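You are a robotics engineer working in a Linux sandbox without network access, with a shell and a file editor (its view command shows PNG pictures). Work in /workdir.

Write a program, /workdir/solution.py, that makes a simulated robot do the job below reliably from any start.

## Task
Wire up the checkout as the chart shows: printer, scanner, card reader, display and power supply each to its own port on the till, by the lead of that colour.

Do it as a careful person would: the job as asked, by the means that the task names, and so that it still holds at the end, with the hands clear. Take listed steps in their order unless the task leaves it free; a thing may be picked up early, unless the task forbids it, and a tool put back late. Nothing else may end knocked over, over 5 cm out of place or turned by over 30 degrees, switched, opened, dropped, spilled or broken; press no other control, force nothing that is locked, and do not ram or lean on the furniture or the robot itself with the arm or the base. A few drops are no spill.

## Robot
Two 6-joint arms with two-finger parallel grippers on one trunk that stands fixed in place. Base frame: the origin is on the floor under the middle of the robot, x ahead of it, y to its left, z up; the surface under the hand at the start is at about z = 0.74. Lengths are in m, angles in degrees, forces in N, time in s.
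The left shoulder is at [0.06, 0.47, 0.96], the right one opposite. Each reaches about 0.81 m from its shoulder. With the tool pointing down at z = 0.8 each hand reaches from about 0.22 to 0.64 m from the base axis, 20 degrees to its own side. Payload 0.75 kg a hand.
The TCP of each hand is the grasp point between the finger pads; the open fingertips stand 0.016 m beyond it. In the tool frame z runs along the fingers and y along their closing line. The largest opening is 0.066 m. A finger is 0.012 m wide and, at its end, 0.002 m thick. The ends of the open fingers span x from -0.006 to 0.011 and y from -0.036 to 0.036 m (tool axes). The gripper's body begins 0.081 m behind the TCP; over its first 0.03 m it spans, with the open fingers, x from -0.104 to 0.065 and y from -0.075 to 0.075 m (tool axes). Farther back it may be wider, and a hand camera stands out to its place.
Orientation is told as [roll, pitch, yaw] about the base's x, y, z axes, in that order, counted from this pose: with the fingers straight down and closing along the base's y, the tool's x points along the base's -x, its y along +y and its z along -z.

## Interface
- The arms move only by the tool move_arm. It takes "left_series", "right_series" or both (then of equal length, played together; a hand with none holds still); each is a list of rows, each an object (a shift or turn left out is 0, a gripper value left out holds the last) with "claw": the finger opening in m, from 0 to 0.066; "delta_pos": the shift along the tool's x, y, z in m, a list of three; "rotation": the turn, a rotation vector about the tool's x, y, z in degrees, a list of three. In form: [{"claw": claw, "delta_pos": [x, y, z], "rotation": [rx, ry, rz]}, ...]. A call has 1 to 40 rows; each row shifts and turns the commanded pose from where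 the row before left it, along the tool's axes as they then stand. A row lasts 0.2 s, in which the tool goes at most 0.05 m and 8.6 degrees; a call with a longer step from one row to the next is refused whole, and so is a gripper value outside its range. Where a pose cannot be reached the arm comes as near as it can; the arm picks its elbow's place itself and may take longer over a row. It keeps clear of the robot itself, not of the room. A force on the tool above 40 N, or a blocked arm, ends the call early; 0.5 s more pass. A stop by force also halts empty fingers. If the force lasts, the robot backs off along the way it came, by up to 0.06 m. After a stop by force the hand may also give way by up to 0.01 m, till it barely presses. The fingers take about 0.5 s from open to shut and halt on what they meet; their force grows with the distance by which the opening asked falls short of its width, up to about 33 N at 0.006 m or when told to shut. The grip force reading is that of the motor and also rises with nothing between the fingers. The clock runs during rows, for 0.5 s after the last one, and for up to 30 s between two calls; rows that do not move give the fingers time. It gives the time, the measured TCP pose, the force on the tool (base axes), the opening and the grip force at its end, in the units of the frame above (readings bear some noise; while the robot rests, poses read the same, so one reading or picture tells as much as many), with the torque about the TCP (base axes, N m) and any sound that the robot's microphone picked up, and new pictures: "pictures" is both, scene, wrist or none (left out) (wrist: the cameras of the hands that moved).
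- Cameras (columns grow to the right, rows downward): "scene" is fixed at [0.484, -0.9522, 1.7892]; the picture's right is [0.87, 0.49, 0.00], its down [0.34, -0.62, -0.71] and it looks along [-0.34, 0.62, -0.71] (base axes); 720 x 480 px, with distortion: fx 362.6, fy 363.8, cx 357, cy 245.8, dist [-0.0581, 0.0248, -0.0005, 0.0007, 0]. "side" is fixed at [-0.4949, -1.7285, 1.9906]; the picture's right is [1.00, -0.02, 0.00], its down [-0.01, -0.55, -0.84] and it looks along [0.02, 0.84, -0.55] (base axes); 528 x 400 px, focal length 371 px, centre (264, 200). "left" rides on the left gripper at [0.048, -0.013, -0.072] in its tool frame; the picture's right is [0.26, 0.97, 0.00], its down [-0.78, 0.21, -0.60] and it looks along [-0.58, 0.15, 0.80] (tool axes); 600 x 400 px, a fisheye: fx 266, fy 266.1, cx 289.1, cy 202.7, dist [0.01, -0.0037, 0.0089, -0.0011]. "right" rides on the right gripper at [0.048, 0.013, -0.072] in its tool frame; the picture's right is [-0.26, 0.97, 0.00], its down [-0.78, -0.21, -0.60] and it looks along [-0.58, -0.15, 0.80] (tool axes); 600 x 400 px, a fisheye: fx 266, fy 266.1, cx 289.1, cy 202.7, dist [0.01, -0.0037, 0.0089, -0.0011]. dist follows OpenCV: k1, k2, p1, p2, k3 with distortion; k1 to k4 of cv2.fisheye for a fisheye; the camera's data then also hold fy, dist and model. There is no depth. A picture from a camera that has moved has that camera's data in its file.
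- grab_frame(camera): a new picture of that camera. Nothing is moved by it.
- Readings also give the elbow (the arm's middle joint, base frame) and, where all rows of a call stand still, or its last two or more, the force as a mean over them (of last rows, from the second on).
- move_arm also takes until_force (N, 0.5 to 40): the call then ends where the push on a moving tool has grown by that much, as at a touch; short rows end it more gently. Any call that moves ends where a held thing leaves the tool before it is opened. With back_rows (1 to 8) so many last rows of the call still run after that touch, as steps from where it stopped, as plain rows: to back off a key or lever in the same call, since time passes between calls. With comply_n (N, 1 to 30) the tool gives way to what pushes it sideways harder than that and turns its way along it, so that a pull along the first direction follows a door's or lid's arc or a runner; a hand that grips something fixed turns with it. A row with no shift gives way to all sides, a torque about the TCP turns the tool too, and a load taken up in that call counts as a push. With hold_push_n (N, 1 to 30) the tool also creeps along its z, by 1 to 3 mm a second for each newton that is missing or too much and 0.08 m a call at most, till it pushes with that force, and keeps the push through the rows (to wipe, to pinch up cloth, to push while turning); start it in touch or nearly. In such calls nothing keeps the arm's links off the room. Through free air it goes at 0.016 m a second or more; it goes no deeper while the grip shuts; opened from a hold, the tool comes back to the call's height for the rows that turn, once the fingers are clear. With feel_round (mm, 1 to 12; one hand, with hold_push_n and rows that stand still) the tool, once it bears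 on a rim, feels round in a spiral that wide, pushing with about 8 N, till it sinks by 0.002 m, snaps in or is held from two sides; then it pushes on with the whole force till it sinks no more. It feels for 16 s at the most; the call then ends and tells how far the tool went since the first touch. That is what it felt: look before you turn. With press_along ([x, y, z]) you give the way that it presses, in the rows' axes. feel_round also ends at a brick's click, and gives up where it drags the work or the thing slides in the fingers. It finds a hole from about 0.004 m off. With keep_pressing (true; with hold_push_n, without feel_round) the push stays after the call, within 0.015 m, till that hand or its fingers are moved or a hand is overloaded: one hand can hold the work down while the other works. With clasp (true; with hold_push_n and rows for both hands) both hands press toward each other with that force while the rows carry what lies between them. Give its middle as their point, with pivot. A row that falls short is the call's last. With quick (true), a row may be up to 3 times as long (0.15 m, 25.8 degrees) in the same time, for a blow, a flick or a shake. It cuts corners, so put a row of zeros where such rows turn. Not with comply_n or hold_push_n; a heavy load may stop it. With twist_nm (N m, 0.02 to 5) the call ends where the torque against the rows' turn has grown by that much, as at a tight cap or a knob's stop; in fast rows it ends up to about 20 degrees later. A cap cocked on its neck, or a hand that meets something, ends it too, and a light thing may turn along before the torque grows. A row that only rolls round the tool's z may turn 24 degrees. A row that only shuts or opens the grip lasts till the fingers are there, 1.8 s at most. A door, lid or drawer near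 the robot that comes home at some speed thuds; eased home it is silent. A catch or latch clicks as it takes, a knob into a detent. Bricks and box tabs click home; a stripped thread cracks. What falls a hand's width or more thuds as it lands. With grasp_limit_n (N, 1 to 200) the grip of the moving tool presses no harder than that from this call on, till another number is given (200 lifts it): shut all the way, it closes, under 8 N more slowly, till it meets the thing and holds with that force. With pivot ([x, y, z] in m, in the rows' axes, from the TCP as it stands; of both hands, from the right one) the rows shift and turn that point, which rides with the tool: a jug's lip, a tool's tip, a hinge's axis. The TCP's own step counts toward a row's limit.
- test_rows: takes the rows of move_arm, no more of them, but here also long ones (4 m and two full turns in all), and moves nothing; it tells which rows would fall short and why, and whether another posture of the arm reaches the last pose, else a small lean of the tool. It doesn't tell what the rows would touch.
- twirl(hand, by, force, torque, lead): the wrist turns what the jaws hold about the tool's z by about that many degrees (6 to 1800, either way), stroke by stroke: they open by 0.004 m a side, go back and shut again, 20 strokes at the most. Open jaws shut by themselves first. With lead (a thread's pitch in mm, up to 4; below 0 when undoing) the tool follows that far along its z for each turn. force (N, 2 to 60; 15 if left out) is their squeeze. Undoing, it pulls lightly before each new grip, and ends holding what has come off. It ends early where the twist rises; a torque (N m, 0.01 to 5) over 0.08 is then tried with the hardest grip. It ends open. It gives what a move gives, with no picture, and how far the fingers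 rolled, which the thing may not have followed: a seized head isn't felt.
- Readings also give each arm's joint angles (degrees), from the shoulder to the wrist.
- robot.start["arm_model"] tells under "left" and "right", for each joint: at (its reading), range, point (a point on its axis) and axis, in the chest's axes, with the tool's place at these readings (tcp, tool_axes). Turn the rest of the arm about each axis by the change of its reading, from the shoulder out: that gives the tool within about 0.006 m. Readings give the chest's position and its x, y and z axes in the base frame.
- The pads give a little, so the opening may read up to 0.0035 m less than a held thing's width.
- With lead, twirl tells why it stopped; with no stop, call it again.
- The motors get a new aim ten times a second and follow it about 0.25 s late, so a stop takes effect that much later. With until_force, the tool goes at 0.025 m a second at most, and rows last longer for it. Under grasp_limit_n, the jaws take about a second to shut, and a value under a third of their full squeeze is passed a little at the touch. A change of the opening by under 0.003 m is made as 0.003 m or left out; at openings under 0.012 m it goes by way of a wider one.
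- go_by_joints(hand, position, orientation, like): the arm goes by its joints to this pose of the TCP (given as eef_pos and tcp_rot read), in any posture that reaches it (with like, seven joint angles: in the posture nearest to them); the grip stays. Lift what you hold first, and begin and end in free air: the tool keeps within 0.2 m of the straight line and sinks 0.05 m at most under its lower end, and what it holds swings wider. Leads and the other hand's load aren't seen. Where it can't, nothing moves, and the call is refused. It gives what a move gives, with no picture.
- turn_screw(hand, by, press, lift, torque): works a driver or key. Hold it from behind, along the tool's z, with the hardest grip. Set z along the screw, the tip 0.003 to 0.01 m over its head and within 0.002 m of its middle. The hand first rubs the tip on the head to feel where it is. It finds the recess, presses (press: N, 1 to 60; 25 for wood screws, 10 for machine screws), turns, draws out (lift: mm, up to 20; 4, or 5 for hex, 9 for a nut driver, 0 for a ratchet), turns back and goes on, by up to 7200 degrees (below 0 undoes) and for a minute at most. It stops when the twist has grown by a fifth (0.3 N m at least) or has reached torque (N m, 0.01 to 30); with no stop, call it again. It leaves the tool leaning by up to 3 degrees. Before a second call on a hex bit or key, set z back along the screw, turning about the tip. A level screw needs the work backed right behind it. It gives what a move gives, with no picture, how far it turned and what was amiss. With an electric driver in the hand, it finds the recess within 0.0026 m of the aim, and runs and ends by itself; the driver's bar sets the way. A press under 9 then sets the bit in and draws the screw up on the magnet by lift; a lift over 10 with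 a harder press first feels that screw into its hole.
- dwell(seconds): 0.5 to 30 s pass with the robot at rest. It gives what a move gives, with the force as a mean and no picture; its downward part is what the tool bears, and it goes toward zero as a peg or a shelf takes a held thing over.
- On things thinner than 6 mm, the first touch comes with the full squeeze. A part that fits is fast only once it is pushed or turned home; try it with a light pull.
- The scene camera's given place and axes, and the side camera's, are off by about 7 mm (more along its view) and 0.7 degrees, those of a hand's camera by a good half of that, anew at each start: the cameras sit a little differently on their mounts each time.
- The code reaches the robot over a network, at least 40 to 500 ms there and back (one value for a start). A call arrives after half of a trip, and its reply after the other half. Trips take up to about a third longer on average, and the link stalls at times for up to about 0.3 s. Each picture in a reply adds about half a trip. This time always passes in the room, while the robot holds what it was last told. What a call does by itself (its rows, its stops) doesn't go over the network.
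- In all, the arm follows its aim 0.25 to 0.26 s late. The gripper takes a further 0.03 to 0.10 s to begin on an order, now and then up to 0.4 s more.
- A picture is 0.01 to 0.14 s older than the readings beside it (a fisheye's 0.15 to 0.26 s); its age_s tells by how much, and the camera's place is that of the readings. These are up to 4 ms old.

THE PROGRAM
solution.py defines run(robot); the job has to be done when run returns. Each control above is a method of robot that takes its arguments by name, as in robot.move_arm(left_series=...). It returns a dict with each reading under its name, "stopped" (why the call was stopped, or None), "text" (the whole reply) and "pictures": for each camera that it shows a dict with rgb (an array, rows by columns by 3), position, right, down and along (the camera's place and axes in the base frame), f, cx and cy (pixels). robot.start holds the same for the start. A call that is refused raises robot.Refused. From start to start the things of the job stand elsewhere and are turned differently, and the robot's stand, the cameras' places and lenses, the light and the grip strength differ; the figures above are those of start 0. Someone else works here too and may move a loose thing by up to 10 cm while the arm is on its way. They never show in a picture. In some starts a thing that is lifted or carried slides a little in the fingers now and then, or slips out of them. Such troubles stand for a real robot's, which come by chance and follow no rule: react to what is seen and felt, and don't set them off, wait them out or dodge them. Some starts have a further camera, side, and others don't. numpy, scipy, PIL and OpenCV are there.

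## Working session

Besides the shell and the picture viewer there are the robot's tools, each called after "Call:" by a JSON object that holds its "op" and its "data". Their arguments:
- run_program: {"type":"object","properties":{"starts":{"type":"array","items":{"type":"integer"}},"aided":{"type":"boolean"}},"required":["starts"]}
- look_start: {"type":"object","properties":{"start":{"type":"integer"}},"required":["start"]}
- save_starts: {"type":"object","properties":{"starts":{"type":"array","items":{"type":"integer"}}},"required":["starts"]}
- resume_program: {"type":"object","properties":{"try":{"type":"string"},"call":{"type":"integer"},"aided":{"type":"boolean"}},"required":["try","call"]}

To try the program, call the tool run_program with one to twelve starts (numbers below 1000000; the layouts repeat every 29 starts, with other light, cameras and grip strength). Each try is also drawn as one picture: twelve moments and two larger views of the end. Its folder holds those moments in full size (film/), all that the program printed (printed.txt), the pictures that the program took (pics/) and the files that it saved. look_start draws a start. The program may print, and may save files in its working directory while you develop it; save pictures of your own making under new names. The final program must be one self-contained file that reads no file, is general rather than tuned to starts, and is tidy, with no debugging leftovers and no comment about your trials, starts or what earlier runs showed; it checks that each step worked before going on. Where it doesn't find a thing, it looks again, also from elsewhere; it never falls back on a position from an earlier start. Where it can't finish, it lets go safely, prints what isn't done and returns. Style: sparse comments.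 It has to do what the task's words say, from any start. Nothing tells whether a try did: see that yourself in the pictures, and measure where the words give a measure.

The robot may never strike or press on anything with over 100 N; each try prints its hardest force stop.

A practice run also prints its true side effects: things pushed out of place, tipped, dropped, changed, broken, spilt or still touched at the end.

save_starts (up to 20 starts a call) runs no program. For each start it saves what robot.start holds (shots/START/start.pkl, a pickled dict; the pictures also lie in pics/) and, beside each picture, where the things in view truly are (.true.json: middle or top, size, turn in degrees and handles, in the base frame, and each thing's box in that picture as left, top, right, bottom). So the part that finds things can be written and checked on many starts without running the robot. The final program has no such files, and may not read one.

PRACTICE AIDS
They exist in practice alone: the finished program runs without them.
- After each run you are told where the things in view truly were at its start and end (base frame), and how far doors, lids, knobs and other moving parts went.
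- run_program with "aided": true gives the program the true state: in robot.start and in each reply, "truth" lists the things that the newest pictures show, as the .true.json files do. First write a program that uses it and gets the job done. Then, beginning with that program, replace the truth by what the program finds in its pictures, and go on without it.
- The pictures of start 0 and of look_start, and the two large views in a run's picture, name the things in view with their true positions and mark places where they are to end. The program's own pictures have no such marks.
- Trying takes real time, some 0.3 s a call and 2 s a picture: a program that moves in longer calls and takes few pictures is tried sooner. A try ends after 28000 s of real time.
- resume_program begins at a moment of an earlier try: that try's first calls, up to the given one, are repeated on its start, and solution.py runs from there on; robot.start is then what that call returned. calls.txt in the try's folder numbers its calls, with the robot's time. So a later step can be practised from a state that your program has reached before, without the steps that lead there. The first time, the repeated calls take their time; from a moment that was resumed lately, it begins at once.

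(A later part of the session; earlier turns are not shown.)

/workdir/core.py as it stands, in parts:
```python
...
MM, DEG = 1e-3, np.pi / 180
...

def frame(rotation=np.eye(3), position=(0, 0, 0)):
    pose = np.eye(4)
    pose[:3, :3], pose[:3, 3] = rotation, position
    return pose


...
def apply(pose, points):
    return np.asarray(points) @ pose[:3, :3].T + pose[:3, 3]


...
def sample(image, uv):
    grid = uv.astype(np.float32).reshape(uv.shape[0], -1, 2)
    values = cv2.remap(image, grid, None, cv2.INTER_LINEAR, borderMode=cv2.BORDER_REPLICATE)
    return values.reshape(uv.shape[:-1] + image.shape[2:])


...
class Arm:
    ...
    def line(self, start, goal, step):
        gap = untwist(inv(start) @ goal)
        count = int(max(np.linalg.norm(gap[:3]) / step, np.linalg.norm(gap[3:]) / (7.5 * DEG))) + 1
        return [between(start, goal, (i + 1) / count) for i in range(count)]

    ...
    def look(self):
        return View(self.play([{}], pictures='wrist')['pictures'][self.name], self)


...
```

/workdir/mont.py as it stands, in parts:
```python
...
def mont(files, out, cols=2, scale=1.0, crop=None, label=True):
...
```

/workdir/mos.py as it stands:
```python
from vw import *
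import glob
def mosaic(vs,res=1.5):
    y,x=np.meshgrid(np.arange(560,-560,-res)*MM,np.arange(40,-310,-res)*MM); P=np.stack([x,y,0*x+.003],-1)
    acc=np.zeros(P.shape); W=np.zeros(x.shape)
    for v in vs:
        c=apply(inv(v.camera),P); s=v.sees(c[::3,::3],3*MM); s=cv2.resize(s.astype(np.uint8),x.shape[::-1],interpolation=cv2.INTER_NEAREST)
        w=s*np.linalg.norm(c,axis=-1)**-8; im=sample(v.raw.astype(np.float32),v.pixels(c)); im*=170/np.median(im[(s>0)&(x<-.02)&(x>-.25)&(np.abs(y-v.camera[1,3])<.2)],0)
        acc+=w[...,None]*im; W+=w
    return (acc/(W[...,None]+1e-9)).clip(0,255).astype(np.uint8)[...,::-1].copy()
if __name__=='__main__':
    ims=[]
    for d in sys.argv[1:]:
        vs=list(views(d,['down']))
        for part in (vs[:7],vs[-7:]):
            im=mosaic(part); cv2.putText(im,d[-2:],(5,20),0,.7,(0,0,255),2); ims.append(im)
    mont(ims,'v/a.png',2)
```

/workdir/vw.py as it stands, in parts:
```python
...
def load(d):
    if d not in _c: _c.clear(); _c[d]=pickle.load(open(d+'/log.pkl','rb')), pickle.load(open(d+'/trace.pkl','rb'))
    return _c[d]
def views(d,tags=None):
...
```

```bash
cd /workdir; cat src/f_job.py; cat x5.py rec.py
```

```text
# ---- The job ----

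# The sockets in turn. Of two loose plugs, 1 takes the one nearer to the devices and -1 the other.
ORDER = [(2, -1), (0, 1), (9, 1), (6, 1), (7, 1), (4, 1), (5, -1), (8, 1), (1, 1), (3, 1)]
LOOKOUTS = [(-0.09, -0.42), (-0.2, -0.3), (-0.09, -0.14), (-0.2, 0), (-0.09, 0.14), (-0.2, 0.3), (-0.09, 0.42)]
OFFSETS = [(0, 0), (0, 0), (0, -1.2), (0, 1.2), (1.2, 0), (-1.2, 0)]
STROKE = 6


def tip_of(arm):
    return arm.held @ shift(arm.shape.nose)


class Job:
    def __init__(self, robot):
        self.sounds, self.table, self.random = [], Table(), np.random.default_rng(0)
        self.arms = [Arm(robot, 'left', 1, self.sounds), Arm(robot, 'right', -1, self.sounds)]
        self.sightings, self.seated, self.at_work = [], set(), set()
        self.failures, self.handled, self.colour = np.zeros(len(SOCKET_Y)), set(), None

    # -- Getting ready --

    def in_base(self, arm, x, y, z, pitch=0):
        """A pose given in the base frame, with y toward the arm's own side."""
        return inv(arm.row) @ hand_pose((x, y * arm.side, z), pitch)

    def park(self, arm):
        if arm in self.at_work:
            arm.travel(self.in_base(arm, 0.3, 0.4, 0.98))
            self.at_work.remove(arm)

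    def call_up(self, arm):
        for other in self.arms:
            if other is not arm:
                self.park(other)
        self.at_work.add(arm)

    def measure_mount(self, arm):
        for y in (0.3, 0.2, 0.4):
            arm.move(self.in_base(arm, 0.33, y, 0.96, 10), claw=0.066)
            wide = arm.look()
            arm.grip(0.02)
            mount, quality = fit_mount([wide, arm.look()], arm.mount)
            TRACE.append(('mount', arm.name, quality))  # dev
            if quality > 0.4:
                arm.mount = mount
                return arm.grip(0.066)
        raise Trouble(f'the {arm.name} camera does not show the fingers clearly')

    def sight(self, view, camera):
        """Adds a picture of the row to the calibration."""
        camera, information, met, sought = track_row(view, camera, np.array([10.0] * 3 + [2] * 3), (5, 3, 3, 2))
        TRACE.append(('sight', view.arm.name, met, sought))  # dev
        if met < max(0.75 * sought, 30):
            return False
        view.camera = camera
        doubt = np.linalg.inv(information + 1e-3 * np.eye(6)) + np.diag([0.3] * 3 + [0.06] * 3) ** 2
        self.sightings.append((view, np.linalg.cholesky(np.linalg.inv(doubt)).T))
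        calibrate(self.arms, self.sightings)
        return True

    def survey(self, arm):
        self.call_up(arm)
        for x, y in ((0.37, 0.06), (0.33, 0.0), (0.33, 0.14), (0.3, 0.07)):
            arm.move(self.in_base(arm, x, y, 0.92, -45))
            view = arm.look()
            camera = lock_row(view)
            if camera is not None and self.sight(view, camera):
                break
        else:
            raise Trouble('the till is not in sight')
        for y, z, pitch, yaw in ((0.15, 0.18, -45, 0), (0.27, 0.18, -45, 0), (0.2, 0.19, 0, 0), (0.15, 0.16, -25, -60),
                                 (0.03, 0.16, -25, 45)):
            pose = hand_pose((-0.14, y * arm.side, z), pitch, yaw * arm.side)
            if arm.ease(pose) > 0:
                arm.move(pose)
                view = arm.look()
                self.sight(view, search_row(view, view.camera, (9, 12, 9)))

    def prepare(self):
        for arm in self.arms:
            arm.jump(self.in_base(arm, 0.33, 0.3, 0.98))
        for arm in self.arms:
            self.measure_mount(arm)
        for arm in self.arms:
            self.survey(arm)
        TRACE.append(('cal', self.arms[0].row, [(a.zeros, a.flange, a.mount) for a in self.arms]))  # dev

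    # -- Looking for plugs --

    def solids(self):
        """The devices and the seated plugs, which hide the table."""
        boxes = [box_planes((x + 0.06, y, 0), (0.06, half, height)) for x, y, half, height in DEVICES]
        return boxes + [box_planes((-0.02, SOCKET_Y[k], SOCKET_Z), (0.024, 0.014, 0.01)) for k in self.seated]

    def scan(self, arm):
        ground = Ground(arm.look(), self.solids())
        self.table.update(ground)
        return ground

    def look_down(self, x, y, z=0.2):
        """Scans the table around x, y with the arm that is at work, if it gets there easily."""
        pose = hand_pose((x, y, z))
        arm = max(self.arms, key=lambda arm: min(arm.margins(pose)[0], 0.8) + 0.5 * (arm in self.at_work))
        self.call_up(arm)
        arm.travel(pose, claw=0.066)
        ground = self.scan(arm)
        note('down', ground.view, y)  # dev

    def loose(self, colour, quality):
        count = 2 - sum(SOCKET_LEAD[k] == colour for k in self.seated)
        plugs = [plug.pose for plug in self.table.plugs[colour] if plug.quality > quality]
        return plugs[:count], count

    def find(self, colour):
        """The loose plugs of a lead: where they were last seen, else from all around."""
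        looked = []
        lead = self.table.leads[colour].clip(0.5, None) - 0.5
        last = [plug.pose[1, 3] for plug in self.table.plugs[colour]] + [np.sum(lead * PLACES[..., 1]) / (lead.sum() + 1e-9)]
        lookouts = sorted(LOOKOUTS, key=lambda at: -abs(at[1] - last[0]))
        while True:
            for plug in self.loose(colour, DOUBTFUL)[0]:
                if all(np.linalg.norm(plug[:2, 3] - at) > 0.05 for at in looked):
                    looked.append(plug[:2, 3])
                    x, y, _ = apply(plug, (-0.02, 0, 0))
                    self.look_down(np.clip(x - 0.01, -0.24, -0.075), y, 0.14)
                    break
            else:
                plugs, count = self.loose(colour, CLEAR)
                if len(plugs) == count:
                    return plugs
                if not lookouts:
                    return self.loose(colour, DOUBTFUL)[0]
                self.look_down(*lookouts.pop())

    def look_in_hand(self, arm, search):
        """Measures how the plug sits in the fingers. Gives the picture, and whether the plug showed."""
        view, shape = arm.look(), arm.shape
        like, starts = likeness(view, shape.colour), [inv(arm.mount) @ arm.held]
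        shifts = lattice(np.arange(-7, 7.1), [0], np.arange(-4, 4.1)) * MM
        for pitch in (0, -7, 7, -14, 14, -21, 21) if search else ():
            starts.append(search_plug(view, like, shape, starts[0], shifts, [(0, 0, 0, 0, pitch * DEG, 0)])[1])
        fits = [track_plug(view, like, shape, start, np.array([3, 0.5, 2, 1.5, 4, 1.5])) for start in starts]
        pose, met, sought = max(fits, key=lambda fit: fit[1] / max(fit[2], 30))
        note('hand', view, shape.colour, arm.mount @ pose, met, sought)  # dev
        shows = met > 0.5 * max(sought, 30)
        if shows and (search or shape.colour != 'black'):
            arm.held = arm.mount @ pose
        return view, shows

    def align(self, arm, view, span=None):
        """Corrects the arm's readings by the sockets in this picture."""
        plugs = [(PLUGS[SOCKET_LEAD[k]], inv(view.camera) @ seat(k)) for k in self.seated]
        if arm.shape:
            plugs.append((arm.shape, inv(arm.mount) @ arm.held))

        def hidden(points):
            return np.any([blocked(shape.whole, inv(pose)[:3, 3], points @ pose[:3, :3]) for shape, pose in plugs], 0)

        camera = search_row(view, view.camera, span) if span else view.camera
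        camera, _, met, sought = track_row(view, camera, np.array([1.5] * 3 + [0.3] * 3), (4, 3, 2), hidden)
        TRACE.append(('align', untwist(inv(view.camera @ inv(arm.mount)) @ camera @ inv(arm.mount)) / UNIT, met, sought))  # dev
        if met > 0.65 * sought:
            arm.trim = arm.trim @ arm.mount @ inv(view.camera) @ camera @ inv(arm.mount)
            view.camera = camera

    # -- Handling plugs --

    def come_above(self, plan, height, *openings):
        arm, goal = plan.hold.arm, grasp_pose(plan.shape, plan.pose, plan.hold, height)
        self.call_up(arm)
        narrow = breadth(plan.shape, skew(plan.shape, plan.pose, plan.hold)) + 0.01
        claw = next((opening for opening in openings if arm.clearance(goal, opening) > 4 * MM), narrow)
        if height > 0.05:
            arm.travel(goal, claw=claw)
        else:
            arm.move(goal, claw=claw)

    def find_again(self, plan):
        """The plan with the thing's pose as the hand above it shows it."""
        shape, colour = plan.shape, self.colour
        self.table.forget(plan.pose)
        ground = self.scan(plan.hold.arm)
        note('hover', ground.view, shape.colour, plan.pose)  # dev
        poses = [plug.pose for plug in self.table.plugs[colour]]
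        if shape is CABLE:
            poses = [lying(CABLE, *place, heading(plan.pose) + (degrees - heading(plan.pose) + 90) % 180 - 90)
                     for place, degrees in zip(*self.table.strands(colour))]
        gaps = [np.linalg.norm((pose - plan.pose)[:2, 3]) / 0.02 + abs(wrap(heading(pose) - heading(plan.pose))) / 50
                for pose in poses]
        if min(gaps, default=1) >= 1:
            raise Trouble(f'the {colour} lead does not lie as it was seen')
        return plan._replace(pose=poses[np.argmin(gaps)])

    def inspect(self, plan):
        """The plan with the plug's pose as a close picture shows it."""
        self.come_above(plan, 0.025, 0.042)
        view = plan.hold.arm.look()
        pose, showing = examine(view, plan.shape, plan.pose)
        note('close', view, plan.shape.colour, pose, showing)  # dev
        if showing < 0.25:
            self.table.doubt(plan.shape.colour, plan.pose)
            raise Trouble(f'the {plan.shape.colour} plug does not show between the fingers')
        return plan._replace(pose=pose)

    def take_aim(self, planner, plan):
        """Brings the hand close above the thing, and adapts the plan to how it truly lies."""
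        self.come_above(plan, 0.06, 0.066, 0.045)
        plan = self.find_again(plan)
        if plan.shape is CABLE:
            self.come_above(plan, 0.025, 0.042)
            return self.find_again(plan)
        plan = self.inspect(plan)
        before, plan = plan, planner.for_plug(plan.pose)
        if not plan.hold:
            raise Trouble(f'the {self.colour} plug cannot be taken as it lies')
        TRACE.append(('replan', plan.hold[1:], plan.hold.arm.name, plan.merit, plan.pose, plan.drop))  # dev
        old, new = before.hold, plan.hold
        if (old.arm, old.turn) != (new.arm, new.turn):
            self.come_above(before, 0.07)
            self.come_above(plan, 0.06, 0.045)
        elif abs(old.lean - new.lean) < 8 and abs(old.pitch - new.pitch) < 12:
            return plan
        return self.inspect(plan)

    def pick(self, plan, crowded):
        shape, pose, hold, arm = plan.shape, plan.pose, plan.hold, plan.hold.arm
        goal, width = grasp_pose(shape, pose, hold), breadth(shape, skew(shape, pose, hold))
        arm.move(grasp_pose(shape, pose, hold, 0.018), 0.008)
        arm.grip(width + (0.007 if crowded else 0.009 if abs(hold.lean) > 8 else 0.012))
        arm.move(goal, 0.008)
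        TRACE.append(('grasp', untwist(inv(goal) @ arm.pose()) / UNIT, crowded))  # dev
        if (arm.pose() - goal)[2, 3] > 0.012:
            raise Trouble(f'the fingers do not get down beside the {self.colour} lead')
        arm.grip(0)
        arm.shape, arm.held = shape, held_pose(shape, pose, hold)
        self.check_grip(arm, plan.drop is None)
        arm.move(shift(z=0.12 if shape is CABLE else 0.06) @ goal, 0.015)
        self.check_grip(arm, plan.drop is None)
        self.table.forget(pose)
        self.handled.add(self.colour)

    def check_grip(self, arm, by_sides=True):
        shape = arm.shape
        least, most = 2 * shape.half_width - 2.5 * MM, 2 * shape.half_width + 0.5 * MM
        if shape is CABLE:
            least = 0.8 * MM
        elif shape.round or not by_sides:
            least, most = 2 * min(shape.half) - 2.5 * MM, 2 * np.hypot(*shape.half[1:])
        TRACE.append(('opening', arm.opening, 2 * shape.half_width))  # dev
        if not least < arm.opening < most:
            raise Trouble(f'the fingers do not hold the {self.colour} lead as they should')

    def let_go(self, arm):
        arm.grip(min(arm.opening + 0.01, 0.066))
        pose = arm.pose()
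        arm.shape, arm.trim = None, np.eye(4)
        arm.move(shift(*-0.015 * pose[:3, 2]) @ shift(z=0.045) @ arm.pose(), 0.015)

    def lay_down(self, arm, drop):
        if arm.shape is CABLE:
            end = drop @ arm.held
            arm.travel(shift(*0.06 * end[:3, 0]) @ shift(z=0.12) @ drop, 0.02)
        else:
            arm.travel(shift(z=0.06) @ drop, 0.025)
        arm.move(shift(z=1 * MM) @ drop, 0.012)
        self.leave(arm)

    def leave(self, arm):
        """Lets go on the table, and notes where to look for the plug."""
        self.table.plugs[self.colour].insert(0, Found(DOUBTFUL + 0.01, arm.pose() @ arm.held))
        self.let_go(arm)

    def aim(self, arm, socket, x, y=0, z=0):
        """The hand's pose with the plug's tip at x, y, z (mm) from the middle of the socket's mouth."""
        return shift(x * MM, y * MM, z * MM) @ seat(socket) @ inv(tip_of(arm))

    def offset(self, arm, socket):
        return (inv(seat(socket)) @ arm.pose() @ tip_of(arm))[:3, 3] / MM

    def approach(self, arm, socket, y, z):
        """Brings the tip into the mouth in small steps, which teach each joint the lead that it needs."""
        way = arm.joints_for(self.aim(arm, socket, 0)) - arm.joints_for(self.aim(arm, socket, -10))
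        arm.lead = arm.sag(arm.q)[1] * np.clip(way / (0.2 * DEG), -1, 1)
        for allowed in (0.9, 1.1, np.inf):
            arm.move(self.aim(arm, socket, -22, y, z), 0.006)
            for x in (-18, -15, -12, -9, -6, -3):
                arm.advance(self.aim(arm, socket, x, y, z), tip_of(arm))
                miss = np.hypot(*self.offset(arm, socket)[1:] - [y, z])
                arm.learn(self.aim(arm, socket, x, y, z), 0.5 * (x > -18))
                step('a', arm, self.offset(arm, socket))  # dev
                if x == -9 and allowed < 1:
                    self.align(arm, self.look_in_hand(arm, False)[0])
            if miss < allowed:
                break
        for x in (-1, 1, 3):
            arm.advance(self.aim(arm, socket, x, y, z), tip_of(arm))
            step('e', arm, self.offset(arm, socket))  # dev

    def press(self, arm, socket, y=0, z=0):
        """Pushes ever harder while keeping the hand in line. Tells whether the plug snapped home."""
        tight, side = arm.shape.nose / MM - STROKE, np.zeros(2)
        heard = len(self.sounds)
        try:
            for force in (2, 4, 6, 9, 12, 15, 18, 21, 24, 27, 30, 32, 32, 32):
                depth, *off = self.offset(arm, socket) - [0, y, z]
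                if depth < tight + 1.5 and np.hypot(*off) > 3.5 or force > 15 and depth < tight - 1.2:
                    break
                if force > 9:
                    side = np.clip(side - 0.7 * np.array(off), -5, 5)
                used = arm.advance(self.aim(arm, socket, depth + 0.5, y, z), tip_of(arm), np.r_[force, side])
                step('p', arm, self.offset(arm, socket), used, 0, self.sounds[heard:])  # dev
                if 'snap' in self.sounds[heard:]:
                    break
        except Trouble as trouble:
            TRACE.append(('info', 'stop', str(trouble)[:60], self.sounds[heard:]))  # dev
            pass
        arm.relax()
        return 'snap' in self.sounds[heard:]

    def withdraw(self, arm, socket):
        """Draws the plug out of the mouth with a moderate pull. Tells whether it came."""
        for force in range(0, 19, 3):
            depth = self.offset(arm, socket)[0]
            if depth < -0.5:
                return True
            arm.advance(self.aim(arm, socket, depth - 3), tip_of(arm), (-force, 0, 0))
            step('w', arm, self.offset(arm, socket))  # dev
        arm.relax()
        return False

    def regrip(self, arm, socket):
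        """Takes a new hold on a plug that sticks in its socket."""
        shape, depth = arm.shape, np.clip(self.offset(arm, socket)[0], arm.shape.nose / MM - STROKE, arm.shape.nose / MM)
        arm.grip(2 * shape.half_width + 0.01)
        arm.held = held_pose(shape, lying(shape, 0, 0, 0), Hold(arm, hand_angles(arm.pose())[0], along=-2 * MM))
        arm.move(self.aim(arm, socket, depth - 6), 0.004)
        arm.move(self.aim(arm, socket, depth), 0.002)
        arm.grip(0)
        self.check_grip(arm)
        self.align(arm, self.look_in_hand(arm, True)[0])

    def insert(self, arm, socket):
        arm.travel(self.aim(arm, socket, -90, 0, 20), 0.025)
        for y, z in OFFSETS:
            arm.move(self.aim(arm, socket, -90), 0.02)
            if arm.astray:
                arm.jump(self.aim(arm, socket, -90))
            self.check_grip(arm)
            if not self.look_in_hand(arm, True)[1] and not arm.shape.round:
                raise Trouble(f'the {self.colour} plug does not show in the fingers')
            if ease_of_insertion(arm, arm.held, socket) < -0.4:
                raise Trouble(f'the {self.colour} plug has shifted in the fingers')
            arm.move(self.aim(arm, socket, -28), 0.015)
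            view = arm.look()
            note('row', view)  # dev
            self.align(arm, view, (6, 6, 6))
            self.approach(arm, socket, y, z)
            for _ in range(3):
                if self.press(arm, socket, y, z):
                    TRACE.append(('seated', socket))  # dev
                    self.note_seated(self.seated | {socket})
                    self.let_go(arm)
                    note('seat', arm.look(), socket)  # dev
                    return
                note('stuck', arm.look(), arm.shape.colour, arm.held)  # dev
                if self.withdraw(arm, socket):
                    break
                self.regrip(arm, socket)
                y = z = 0
            else:
                self.let_go(arm)
                raise Trouble(f'the {self.colour} plug sticks halfway')
        raise Trouble(f'the {self.colour} plug does not go in')

    def note_seated(self, sockets):
        self.seated = sockets
        for arm in self.arms:
            arm.obstacles = np.vstack([DEVICES] + [(-0.042, SOCKET_Y[k], 0.011, SOCKET_Z + 0.007) for k in sockets])

    def recover(self, arm):
        """Lays down what the hand holds and brings it into free air."""
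        arm.relax()
        if arm.shape is not None:
            pose, (pitch, yaw, _) = arm.pose(), hand_angles(arm.pose())
            if pose[2, 3] > 0.03 and arm.opening > 1 * MM:
                spot = hand_pose((np.clip(pose[0, 3], -0.18, -0.12), pose[1, 3], 0.022), pitch, yaw)
                arm.move(shift(spot[0, 3] - pose[0, 3]) @ pose, 0.015)
                arm.move(spot, 0.012)
            self.leave(arm)
        pose = arm.pose()
        if pose[2, 3] < 0.06:
            arm.move(shift(*-0.03 * pose[:3, 2]) @ pose, 0.015)
        pose[2, 3] = max(pose[2, 3], 0.14)
        arm.travel(pose)

    # -- The sockets in turn --

    def choose(self, socket, nearer):
        """The next step toward filling a socket, and its planner."""
        shape, failures = PLUGS[self.colour], self.failures[socket]
        plugs = sorted(self.find(self.colour), key=lambda plug: -nearer * plug[0, 3])
        ends = [np.array([-0.02, SOCKET_Y[k]]) for k in self.seated if SOCKET_LEAD[k] == self.colour]
        choices = []
        for plug in plugs or [None]:
            others = ends + [middle_of(shape, other)[:2] for other in plugs if other is not plug] + [None]
            planner = Planner(self.arms, self.table, socket, others[0], self.random, min(0.15 * failures, 0.6))
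            plan = NO_PLAN if plug is None else planner.for_plug(plug)
            second = 0.7 * bool(choices and self.colour not in self.handled)
            choices.append((plan.merit - second + planner.chance(), planner, plan, plug))
        worth, planner, plan, _ = max(choices, key=lambda choice: choice[0])
        if worth < -1.5 or failures % 4 == 3:
            _, tugger, _, plug = choices[self.random.integers(len(choices))]
            tug = tugger.tug(plug)
            planner, plan = (tugger, tug) if tug.hold else (planner, plan)
        if not plan.hold:
            raise Trouble(f'no loose {self.colour} plug is in reach')
        return planner, plan

    def work_on(self, socket, nearer):
        """Takes one plug a step further: into the socket, or to where it can be taken to the socket."""
        self.colour = SOCKET_LEAD[socket]
        planner, plan = self.choose(socket, nearer)
        TRACE.append(('plan', socket, plan.hold[1:], plan.hold.arm.name, plan.merit, plan.pose, plan.shape.colour, plan.drop, len(LOG)))  # dev
        plan = self.take_aim(planner, plan)
        self.pick(plan, planner.crowding(plan.shape, plan.pose, plan.hold.along) > 0.08)
        if plan.drop is None:
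            self.insert(plan.hold.arm, socket)
        else:
            self.lay_down(plan.hold.arm, plan.drop)

    def wire(self):
        for x, y in LOOKOUTS:
            self.look_down(x, y)
        for steps in (6, 4):
            for socket, nearer in ORDER:
                for _ in range(steps):
                    if socket in self.seated:
                        break
                    try:
                        self.work_on(socket, nearer)
                    except Trouble as trouble:
                        TRACE.append(('trouble', socket, str(trouble)))  # dev
                        self.failures[socket] += 1
                        for arm in self.at_work:
                            for _ in range(3):
                                try:
                                    self.recover(arm)
                                    break
                                except Trouble as trouble:
                                    TRACE.append(('trouble', socket, 'recover ' + str(trouble)))  # dev
                    if LOG[-1][2]['time_s'] > LIMIT: return  # dev


def run(robot):
    job = Job(robot)
    job.prepare()
    job.wire()
    for x, y in LOOKOUTS:  # dev
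        job.look_down(x, y)  # dev
    for arm in job.arms:
        job.park(arm)
    print('seated', len(job.seated))


LIMIT = 1100
G1, G2, K, B, Y, R = [(0, 1), (2, 1)], [(2, 1), (0, 1)], [(6, 1), (9, 1)], [(7, 1), (4, 1)], [(5, -1), (8, 1)], [(1, 1), (3, 1)]
ORDERS = [G1 + K + B + Y + R, K + R + G1 + B + Y, R + G2 + B + K + Y]
_plain = run
def run(robot):
    n = int(robot.start['left_eef_pos'][0] * 1e4 + robot.start['right_eef_pos'][1] * 1e4) % 3
    ORDER[:] = ORDERS[n]; TRACE.append(('info', 'order', n))
    _plain(robot)


import pickle as _pk
TRACE = []
LOG = []
class Rec:
    def __init__(s,r): s.r=r; s.start=r.start; s.Refused=r.Refused; s.log=LOG; LOG.append(('start',{},r.start))
    def __getattr__(s,n):
        def f(**k):
            o=getattr(s.r,n)(**k); s.log.append((n,k,o)); return o
        return f
def note(tag, view, *more):
    view.truth = LOG[-1][2].get('truth', [])
    TRACE.append(('view', tag, view.arm.name, len(LOG) - 1, view.camera, view.opening, *more)); return view
def step(tag, arm, *more):
    TRACE.append(('step', tag, len(LOG) - 1, arm.force, *more))
_run=run
def run(robot):
    r=Rec(robot)
    try: _run(r)
    finally:
        _pk.dump(r.log,open('log.pkl','wb')); _pk.dump(globals().get('TRACE'),open('trace.pkl','wb'))
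```

```bash
cd /workdir; ls; ls runs | tail -30; cat tr.py; cat mos2.py; df -h /workdir | tail -1; free -m
```

```text
__pycache__
aid.py
an11.py
an13.py
an13b.py
an13c.py
an9.py
arm1.py
arm2.py
arm3.py
arm4.py
arm5.py
ba.py
ba2.py
ba3.pkl
ba3.py
ba_views.pkl
base.py
bias.py
build.sh
bx.py
c1.py
cal_finger.py
cal_mask.py
close.pkl
core.py
e1.py
e2.py
ev.pkl
ev.py
ev2.py
ev3.py
evv.py
g1.py
g10.py
g11.py
g12.py
g13.py
g14.py
g2.py
g3.py
g4.py
g5.py
g6.py
g7.py
g8.py
g9.py
geo.py
h1.py
h2.py
h3.py
h4.py
h5.py
h6.py
h7.py
h8.py
hand2.pkl
hv.py
hv2.py
i1.py
i2.py
i3.py
i4.py
k1.py
k2.py
k3.py
kin.py
lag1.py
lag2.py
lag3.py
lay.py
lay2.py
lk.py
mont.py
mos.py
mos2.py
mounts.pkl
pics
pk.py
pl1.py
pl2.py
pl3.py
plate.pkl
plot.py
poses.pkl
rc.py
rec.py
rl.py
row.py
rowS.npy
runs
s1.py
s2.py
s3.py
sba.py
sba2.py
shots
solution.py
src
src_v1
src_v2
src_v3
src_v4
st.py
start0
t1.py
tp.py
tr.py
ts.py
tune.py
tx.py
v
vis.py
vw.py
x1.py
x2.py
x3.py
x4.py
x5.py
x6.py
xlib.py
013_start32
013_start33
013_start34
013_start35
013_start41
014_start43
014_start44
014_start45
014_start46
014_start47
014_start48
014_start49
014_start50
014_start51
014_start52
014_start53
014_start54
015_start43
016_start55
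016_start56
016_start57
016_start58
016_start59
016_start60
016_start61
016_start62
016_start63
016_start64
016_start65
016_start66
from core import *
import pickle,sys,re,os
np.set_printoptions(precision=1,suppress=True,linewidth=250)
def load(d): return pickle.load(open(d+'/log.pkl','rb')), pickle.load(open(d+'/trace.pkl','rb'))
def RL(p): r=roll_of(PLUGS['red'],p); return f'r{r:.0f}' if abs(r)>9 else ''
def P(p): return f'({p[0,3]*1000:.0f},{p[1,3]*1000:.0f},{heading(p):.0f}{RL(p)})'
def H(h): return f'{h[0]},{h[1]:.0f}'+(',T' if h[2] else '')+(f',a{h[3]*1000:.0f}' if len(h)>3 and h[3] else '')
def short(s):
    for k,v in (('does not lie','moved'),('get down','high'),('cannot be taken','cannot'),('between the fingers','noshow'),('do not hold','grip'),('in the fingers','inhand'),('not go in','NOTIN'),('halfway','HALF'),('in reach','noreach'),('blocked','blocked'),('force on the tool','force'),('left the','slipped'),('leaves','slipped')):
        if k in s: return ('r:' if s.startswith('recover') else '')+(v if 'shifted' not in s else 'shifted')
    return s[:90]
if __name__=='__main__':
  show=sys.argv[1]
  for d in sys.argv[2:]:
    d,*rng=d.split(':'); a,b=map(int,rng) if rng else (0,99999)
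    T=pickle.load(open(d+'/trace.pkl','rb')); line=''; i=0; kind=''; lo=9; print('\n=====',d,[t for t in T if t[0]=='cal'][0][1][:3,3]*1000,[t[2] for t in T if t[:2]==('info','order')],end=' ')
    for t in T:
        if t[0]=='view': i=t[3]
        if t[0]=='step': i=t[2]
        if not a<=i<=b: continue
        w=''
        if t[0]=='plan':
            kind='' if t[7] is None else 'tug' if t[6]=='cable' else 'rel'
            w=(f'\n#{t[8]} {kind}{t[1]} {t[3][0]}{H(t[2])} {t[4]:.1f} {P(t[5])}'+(f'->{t[7][:2,3]*1000}{hand_angles(t[7])[1]:.0f}' if kind else '') if 'v' in show else f'| #{t[8]} {kind}{t[1]}{"S" if on_its_side(t[5]) else ""}')
        if t[0]=='replan': w=(f'>{t[2][0]}{H(t[1])} {t[3]:.1f} {P(t[4])}' if 'v' in show else RL(t[4]))+('' if (t[5] is None)==(kind=='') else ' REL' if kind=='' else ' DIR')
        if t[0]=='view' and t[1]=='close' and 'c' in show: w=f'c{t[8]:.2f}'
        if t[0]=='grasp' and 'g' in show: w=f'g{t[1][:3]}{"C" if t[2] else ""}'
        if t[0]=='opening' and ('o' in show or abs(t[1]-t[2]+.001)>.0009 and abs(t[1]-lo)>.0005): w=f'o{(t[1]-t[2])*1000:.1f}'
        if t[0]=='opening': lo=t[1]
        if t[0]=='plan': lo=9
        if t[0]=='align' and 'h' in show: w=f'A{t[1][:3]}{t[2]}/{t[3]}'
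        if t[0]=='view' and t[1]=='hand' and 'h' in show: w=f'H{t[8]}/{t[9]}'
        if t[0]=='view' and t[1]=='stuck': w='x'+(f'#{i}' if 'v' in show else '')
        if t[0]=='trouble': w=short(t[2])
        if t[0]=='seated': w='OK'
        if t[0]=='info' and t[1]!='order': w=short(str(t[1:]))
        if t[0]=='step' and t[1] in show:
            e=t[4]; w=f'{t[1]}{e[0]:.1f},{e[1]:.1f},{e[2]:.1f}'+(f'({t[5][0]:.0f},{t[5][1]:.0f},{t[5][2]:.0f}|{np.linalg.norm(t[3]):.0f})'+('!' if 'snap' in t[7] else '') if t[1]=='p' else '')
        if w: print(w,end=' ')
from mos import *
# end mosaics only
ims=[]
for d in sorted(sum((glob.glob(a) for a in sys.argv[1:]),[])):
    L,T=load(d); idx=[t[3] for t in T if t[:2]==('view','down')][-7:]
    im=mosaic([v for v in views(d,['down']) if v.i in idx])[:215,50:690]; cv2.putText(im,d[-2:],(5,20),0,.7,(0,0,255),2); ims.append(im)
mont(ims,'v/a.png',2)
/dev/vda        252G  9.5G   72G  12% /
               total        used        free      shared  buff/cache   available
Mem:            3984         300        3737          13         140        3683
Swap:              0           0           0
```

View /workdir/start0/pics/000_scene.png

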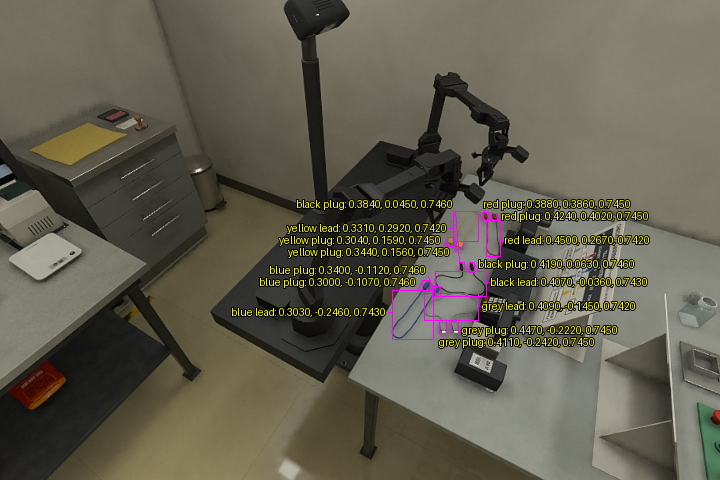

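```bash
cd /workdir; python tr.py - runs/016* 2>&1 | cut -c1-900; echo; cat mos.py; python mos2.py 'runs/016*'
```

```text
===== runs/016_start55 [492.   37.8 738.1] [2] | #55 1 OK | #94 3 x OK | #157 rel2 | #176 rel2 | #193 2 x x force x force x inhand | #367 2 r20 o0.6 grip | #391 2 r21 o1.2 grip | #410 tug2 | #433 0 OK | #487 7 moved | #510 rel7S r-82 o-3.1 noreach noreach noreach noreach noreach noreach noreach noreach noreach 
===== runs/016_start56 [493.9  40.2 737.1] [0] | #56 rel0 | #81 0 r10 force x force x force x force x force x force x NOTIN | #332 0 x shifted | #390 0 r55 REL o-8.1 | #418 0 r57 REL o-8.1 | #445 0 x x OK | #551 rel2 r68 o-8.1 | #567 2 r63 REL o-8.1 | #586 2 r63 REL o-8.1 | #601 2 r65 REL o-8.1 | #620 2 r68 REL o-6.9 o-7.5 
===== runs/016_start57 [494.9  89.4 738.9] [1] | #53 6 OK | #93 9 OK | #135 1 force x shifted | #195 1 OK | #233 3 r-31 OK | #274 rel0 | #291 0 o0.5 grip | #314 0 o0.5 grip | #348 rel0 | #372 0 OK | #428 tug2 o-1.9 | #444 2 moved | #452 2 shifted | #491 rel2 moved | #513 tug2 o-2.6 | #539 tug2 | #560 rel7 | #577 7 OK | #626 rel4 | #641 4 OK | #681 5 OK 
===== runs/016_start58 [498.6  36.  737.5] [1] | #55 6 r10 REL | #78 6 OK | #119 9 OK | #162 1 force x force x x x x force x NOTIN | #380 1 force x OK | #457 3 r-13 OK | #503 rel0 | #526 0 r18 force x o-17.1 grip | #600 0 r-15 REL o-17.1 grip | #639 0  REL | #678 0 OK | #742 tug2 moved | #761 tug2 moved 
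===== runs/016_start59 [493.9  39.2 737.1] [1] | #55 rel6  DIR OK | #98 9 OK | #138 1 OK | #175 3 OK | #213 rel0 | #232 rel0 | #251 0 force x OK | #330 rel2 | #346 2 OK | #387 rel7 r-18 DIR OK | #429 4 OK | #483 rel5S | #508 5 OK | #559 8 OK 
===== runs/016_start60 [491.8  43.8 738.7] [0] | #54 rel0 | #71 0 r13 o-17.1 grip | #92 0 r11 force x shifted | #171 0 r13 x OK | #254 rel2S r-85 o-7.9 | #280 rel2 moved | #305 rel2S moved | #331 2 r73 REL o-13.9 grip | #357 tug2 o1.5 grip | #390 rel2 moved | #399 rel6 | #418 6 x x OK | #544 rel9 | #559 9 r25 force | #598 9 r14 force | #631 9 r14 force | #658 tug9 o-2.1 | #673 tug9 o-4.4 grip 
===== runs/016_start61 [491.6  85.9 736.5] [2] | #53 1 OK | #100 3 OK | #155 rel2 | #177 2 r34 OK | #237 rel0 r-12 | #263 rel0S  DIR o-8.1 grip | #279 rel0S r-80 o-8.1 | #294 0 force x inhand | #348 0 shifted | #368 tug0 o-2.1 | #386 7 OK | #430 4 OK | #487 6 o-9.9 grip | #522 6 OK | #575 rel9 | #614 9 noshow | #641 9 OK | #679 5 OK | #723 rel8 
===== runs/016_start62 [494.7  44.7 738.3] [2] | #53 1 force x OK | #122 3 OK | #161 rel2 | #178 2 OK | #236 rel0 | #254 0 force | #303 rel0S  DIR OK | #341 7 x OK | #425 4 OK | #490 6 OK | #549 tug9 o-4.2 grip | #565 rel9 blocked | #589 9  REL noshow | #608 tug9 o-2.0 | #627 tug9 o-2.5 | #646 tug9 o-4.4 grip | #661 5 blocked | #680 5 blocked | #703 rel5 
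===== runs/016_start63 [494.1  -7.9 736. ] [1] | #55 6 OK | #100 9 force | #129 rel9 | #145 9 r-18 force | #179 9 r-21 force | #216 tug9 o-2.5 | #235 tug9 o-2.6 | #251 1 force x force x o-17.2 grip | #356 1 OK | #394 3 OK | #435 rel0 | #456 rel0 | #494 rel0S r-76 o-8.1 | #533 rel0S r-89 o-8.3 | #568 0 r65 REL o-8.1 | #588 0 r66 REL o-8.1 | #611 rel2S r89 o-8.3 | #643 rel2S r-83 o-8.3 | #677 rel2S r86 o-8.1 
===== runs/016_start64 [493.7  -4.3 737.3] [1] | #55 6 OK | #97 9 OK | #138 1 OK | #191 3 OK | #230 rel0 o-17.1 grip | #248 rel0 o-17.1 grip | #266 rel0 o-17.1 grip | #285 rel0 | #311 tug0 | #333 tug0 o0.6 grip | #351 2 r-17 force x force x force x x OK | #569 7 OK | #623 4 shifted | #643 4 OK 
===== runs/016_start65 [490.3  42.6 736.6] [0] | #56 rel0 | #73 0 shifted | #115 0 shifted | #152 0 shifted | #174 tug0 o-3.0 | #191 tug0 o-2.0 | #212 2 x x OK | #339 6 OK | #395 9 force x o-11.6 grip | #455 9 OK | #496 rel7 o-15.0 grip | #516 rel7 o-15.0 grip | #532 7 OK | #574 4 x x x x x x NOTIN | #750 4 OK 
===== runs/016_start66 [494.6  36.8 736.4] [1] | #55 6 x o-11.6 grip | #120 6  REL high | #142 6 OK | #185 9 OK | #225 1 OK | #271 3 OK | #309 rel0 o-17.1 grip | #326 rel0 | #345 0 r29 force x OK | #424 2 r32 x force x force x x force x force x NOTIN | #700 2 OK 

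from vw import *
import glob
def mosaic(vs,res=1.5):
    y,x=np.meshgrid(np.arange(560,-560,-res)*MM,np.arange(40,-310,-res)*MM); P=np.stack([x,y,0*x+.003],-1)
    acc=np.zeros(P.shape); W=np.zeros(x.shape)
    for v in vs:
        c=apply(inv(v.camera),P); s=v.sees(c[::3,::3],3*MM); s=cv2.resize(s.astype(np.uint8),x.shape[::-1],interpolation=cv2.INTER_NEAREST)
        w=s*np.linalg.norm(c,axis=-1)**-8; im=sample(v.raw.astype(np.float32),v.pixels(c)); im*=170/np.median(im[(s>0)&(x<-.02)&(x>-.25)&(np.abs(y-v.camera[1,3])<.2)],0)
        acc+=w[...,None]*im; W+=w
    return (acc/(W[...,None]+1e-9)).clip(0,255).astype(np.uint8)[...,::-1].copy()
if __name__=='__main__':
    ims=[]
    for d in sys.argv[1:]:
        vs=list(views(d,['down']))
        for part in (vs[:7],vs[-7:]):
            im=mosaic(part); cv2.putText(im,d[-2:],(5,20),0,.7,(0,0,255),2); ims.append(im)
    mont(ims,'v/a.png',2)
```

View /workdir/v/a.png

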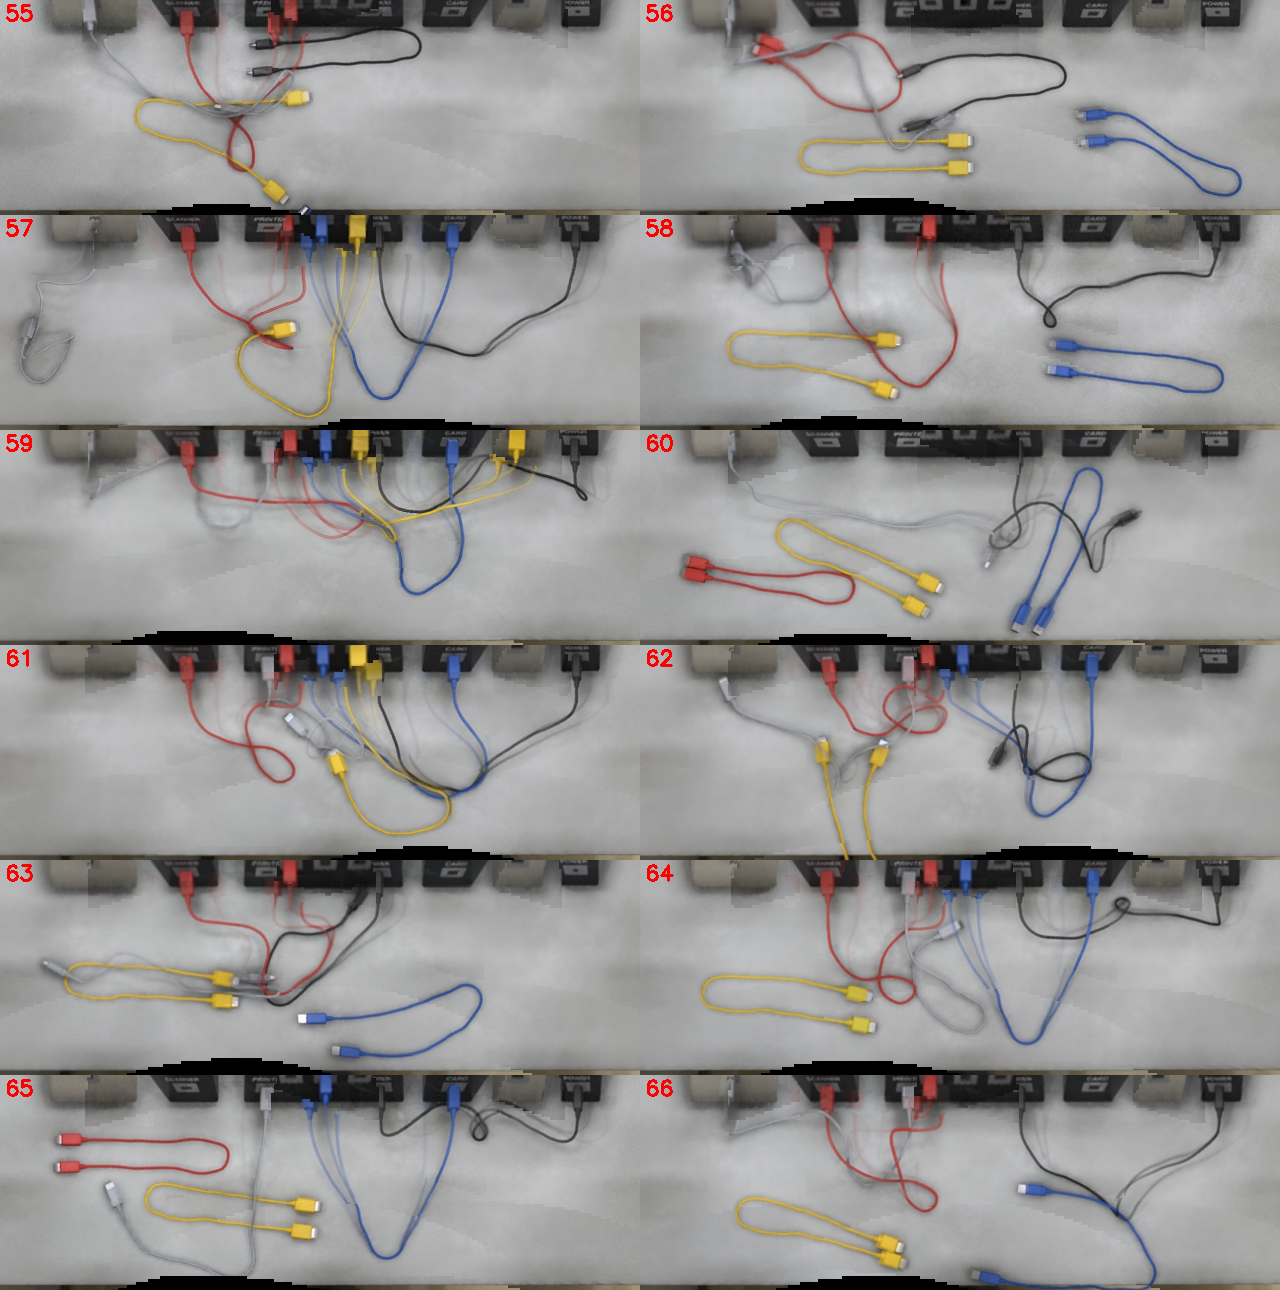

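```bash
cd /workdir; ls shots | tr '\n' ' '; cat mont.py; cat vw.py; cat > te.py <<'E'
from core import *
import pickle,glob,sys
from mont import mont
ims=[]
for d in sorted(glob.glob('runs/016*'))[::2]:
    L=pickle.load(open(d+'/log.pkl','rb')); T=pickle.load(open(d+'/trace.pkl','rb')); row=[t for t in T if t[0]=='cal'][0][1]
    p=L[0][2]['pictures']['scene']; del L
    y,x=np.meshgrid(np.arange(1000,-700,-2.5)*MM,np.arange(300,-350,-2.5)*MM); P=apply(row,np.stack([x,y,0*x],-1))
    R=np.array([p['right'],p['down'],p['along']]); c=(P-p['position'])@R.T
    K=np.array([[p['f'],0,p['cx']],[0,p['fy'],p['cy']],[0,0,1]])
    uv=cv2.projectPoints(c.reshape(-1,3),np.zeros(3),np.zeros(3),K,np.array(p['dist']))[0].reshape(x.shape+(2,))
    im=sample(p['rgb'],uv)[...,::-1].copy()
    for yy in range(-600,1000,100): cv2.putText(im,str(yy//100),(int((1000-yy)/2.5)-3,250),0,.4,(0,0,255),1); cv2.line(im,(int((1000-yy)/2.5),215),(int((1000-yy)/2.5),235),(0,0,255))
    ims.append(im)
mont(ims,'v/a.png',2)
E
python te.py
```

```text
0 1 10 11 12 13 14 15 16 17 18 19 2 20 21 22 23 24 25 26 27 28 3 4 5 6 7 8 9 import sys, cv2, numpy as np
def mont(files, out, cols=2, scale=1.0, crop=None, label=True):
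    ims=[]
    for f in files:
        im=cv2.imread(f) if isinstance(f,str) else f
        if crop: im=im[crop[1]:crop[3],crop[0]:crop[2]]
        im=cv2.resize(im,None,fx=scale,fy=scale,interpolation=cv2.INTER_CUBIC if scale>1 else cv2.INTER_AREA)
        if label and isinstance(f,str): cv2.putText(im,'/'.join(f.split('/')[-3:]),(3,12),0,0.4,(0,255,255),1)
        ims.append(im)
    h=max(i.shape[0] for i in ims); w=max(i.shape[1] for i in ims)
    rows=(len(ims)+cols-1)//cols
    M=np.zeros((rows*h,cols*w,3),np.uint8)
    for k,i in enumerate(ims): M[k//cols*h:k//cols*h+i.shape[0],k%cols*w:k%cols*w+i.shape[1]]=i
    cv2.imwrite(out,M)
if __name__=='__main__':
    mont(sys.argv[4:],sys.argv[1],int(sys.argv[2]),float(sys.argv[3]))
from core import *
import pickle,sys
from mont import mont
class FA: pass
_c={}
def load(d):
    if d not in _c: _c.clear(); _c[d]=pickle.load(open(d+'/log.pkl','rb')), pickle.load(open(d+'/trace.pkl','rb'))
    return _c[d]
def views(d,tags=None):
    L,T=load(d); cal=[t for t in T if t[0]=='cal'][0]; seated=set(); k=None
    for t in T:
        if t[0]=='plan': k=t[1]
        if t[0]=='seated': seated=seated|{t[1]}
        if t[0]!='view' or (tags and t[1] not in tags): continue
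        _,tag,name,i,cam,op,*more=t
        a=FA(); a.mount=cal[2][name=='right'][2]; a.q=a.reading=None; a.opening=op; a.pose=lambda:np.eye(4); a.row=cal[1]; a.name=name
        v=View(L[i][2]['pictures'][name],a); v.raw=L[i][2]['pictures'][name]['rgb']; v.camera=cam; v.tag=tag; v.more=more; v.i=i; v.k=k; v.seated=seated; v.truth=L[i][2].get('truth',[]); v.d=d
        yield v
def truth(v,c):
    out=[]
    for t in v.truth:
        if t['name']==c+' plug':
            p=inv(v.arm.row)@frame(rot_z((t['yaw']+90)*DEG)@rot_y((90-t['tilt'])*DEG),t['centre'])@shift(t['size'][2]/2-PLUGS[c].nose); out.append(p)
    return out
def full(v,marks=(),scale=1):
    im=(255*(v.raw[...,::-1]/255)**.7).astype(np.uint8).copy()
    for sh,p,col in marks:
        T=inv(v.camera)@p; E=sh.outline(inv(T)[:3,3])
        for u in v.pixels(apply(T,E.at[E.clear])): cv2.circle(im,tuple(u.round().astype(int).tolist()),0,col,-1)
    im=cv2.resize(im[::-1,::-1],None,fx=scale,fy=scale,interpolation=cv2.INTER_AREA); cv2.putText(im,f'{v.d[-2:]} #{v.i} {v.tag} {v.arm.name[0]}',(3,14),0,.5,(0,255,255)); return im
def crop(v,sh,T,size=55,px=330,dots=True,img=None,text=''):
    c=v.pixels(apply(T,[-.008,0,0])); s=px/2/size
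    A=np.array([[-s,0,px/2+s*c[0]],[0,-s,px/2+s*c[1]]]); im=cv2.warpAffine((v.raw if img is None else img).astype(np.float32),A,(px,px),flags=cv2.INTER_CUBIC).clip(0,255)
    im=(255*(im/255)**0.6).astype(np.uint8)[...,::-1].copy()
    if dots:
        E=sh.outline(inv(T)[:3,3])
        for u in v.pixels(apply(T,E.at[E.clear])): cv2.circle(im,tuple((A@np.r_[u,1]).round().astype(int).tolist()),1,(0,255,0),-1)
    cv2.putText(im,f'{v.d[-2:]} #{v.i} {v.tag} {text}',(3,14),0,.5,(0,255,255)); return im
if __name__=='__main__':
    d,a,b,tags,cols=sys.argv[1:6]; sc=float(sys.argv[6]) if len(sys.argv)>6 else 1
    mont([full(v,scale=sc) for v in views(d,tags.split(',') if tags!='-' else None) if int(a)<=v.i<=int(b)],'v/a.png',int(cols))
```

View /workdir/v/a.png

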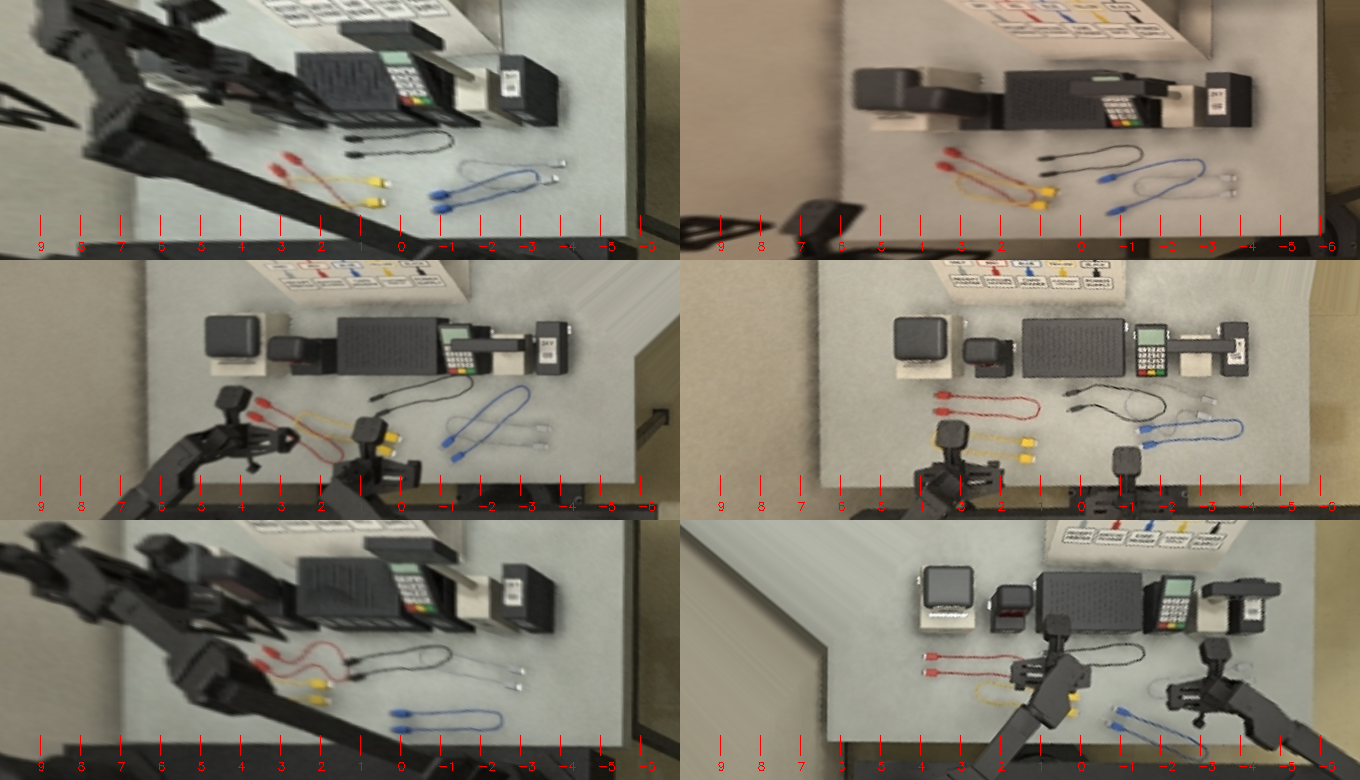

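```bash
cd /workdir; cat > mos3.py <<'E'
from mos import *
ims=[]
for d in sorted(sum((glob.glob(a) for a in sys.argv[1:]),[])):
    L,T=load(d); idx=[t[3] for t in T if t[:2]==('view','down')][:7]
    im=mosaic([v for v in views(d,['down']) if v.i in idx])[15:205,50:690]; cv2.putText(im,d[-2:],(5,20),0,.7,(0,0,255),2); ims.append(im)
mont(ims,'v/a.png',2)
E
python mos3.py 'runs/016*'; cp v/a.png v/b.png; python mos3.py 'runs/014*'
```

```text
(no output)
```

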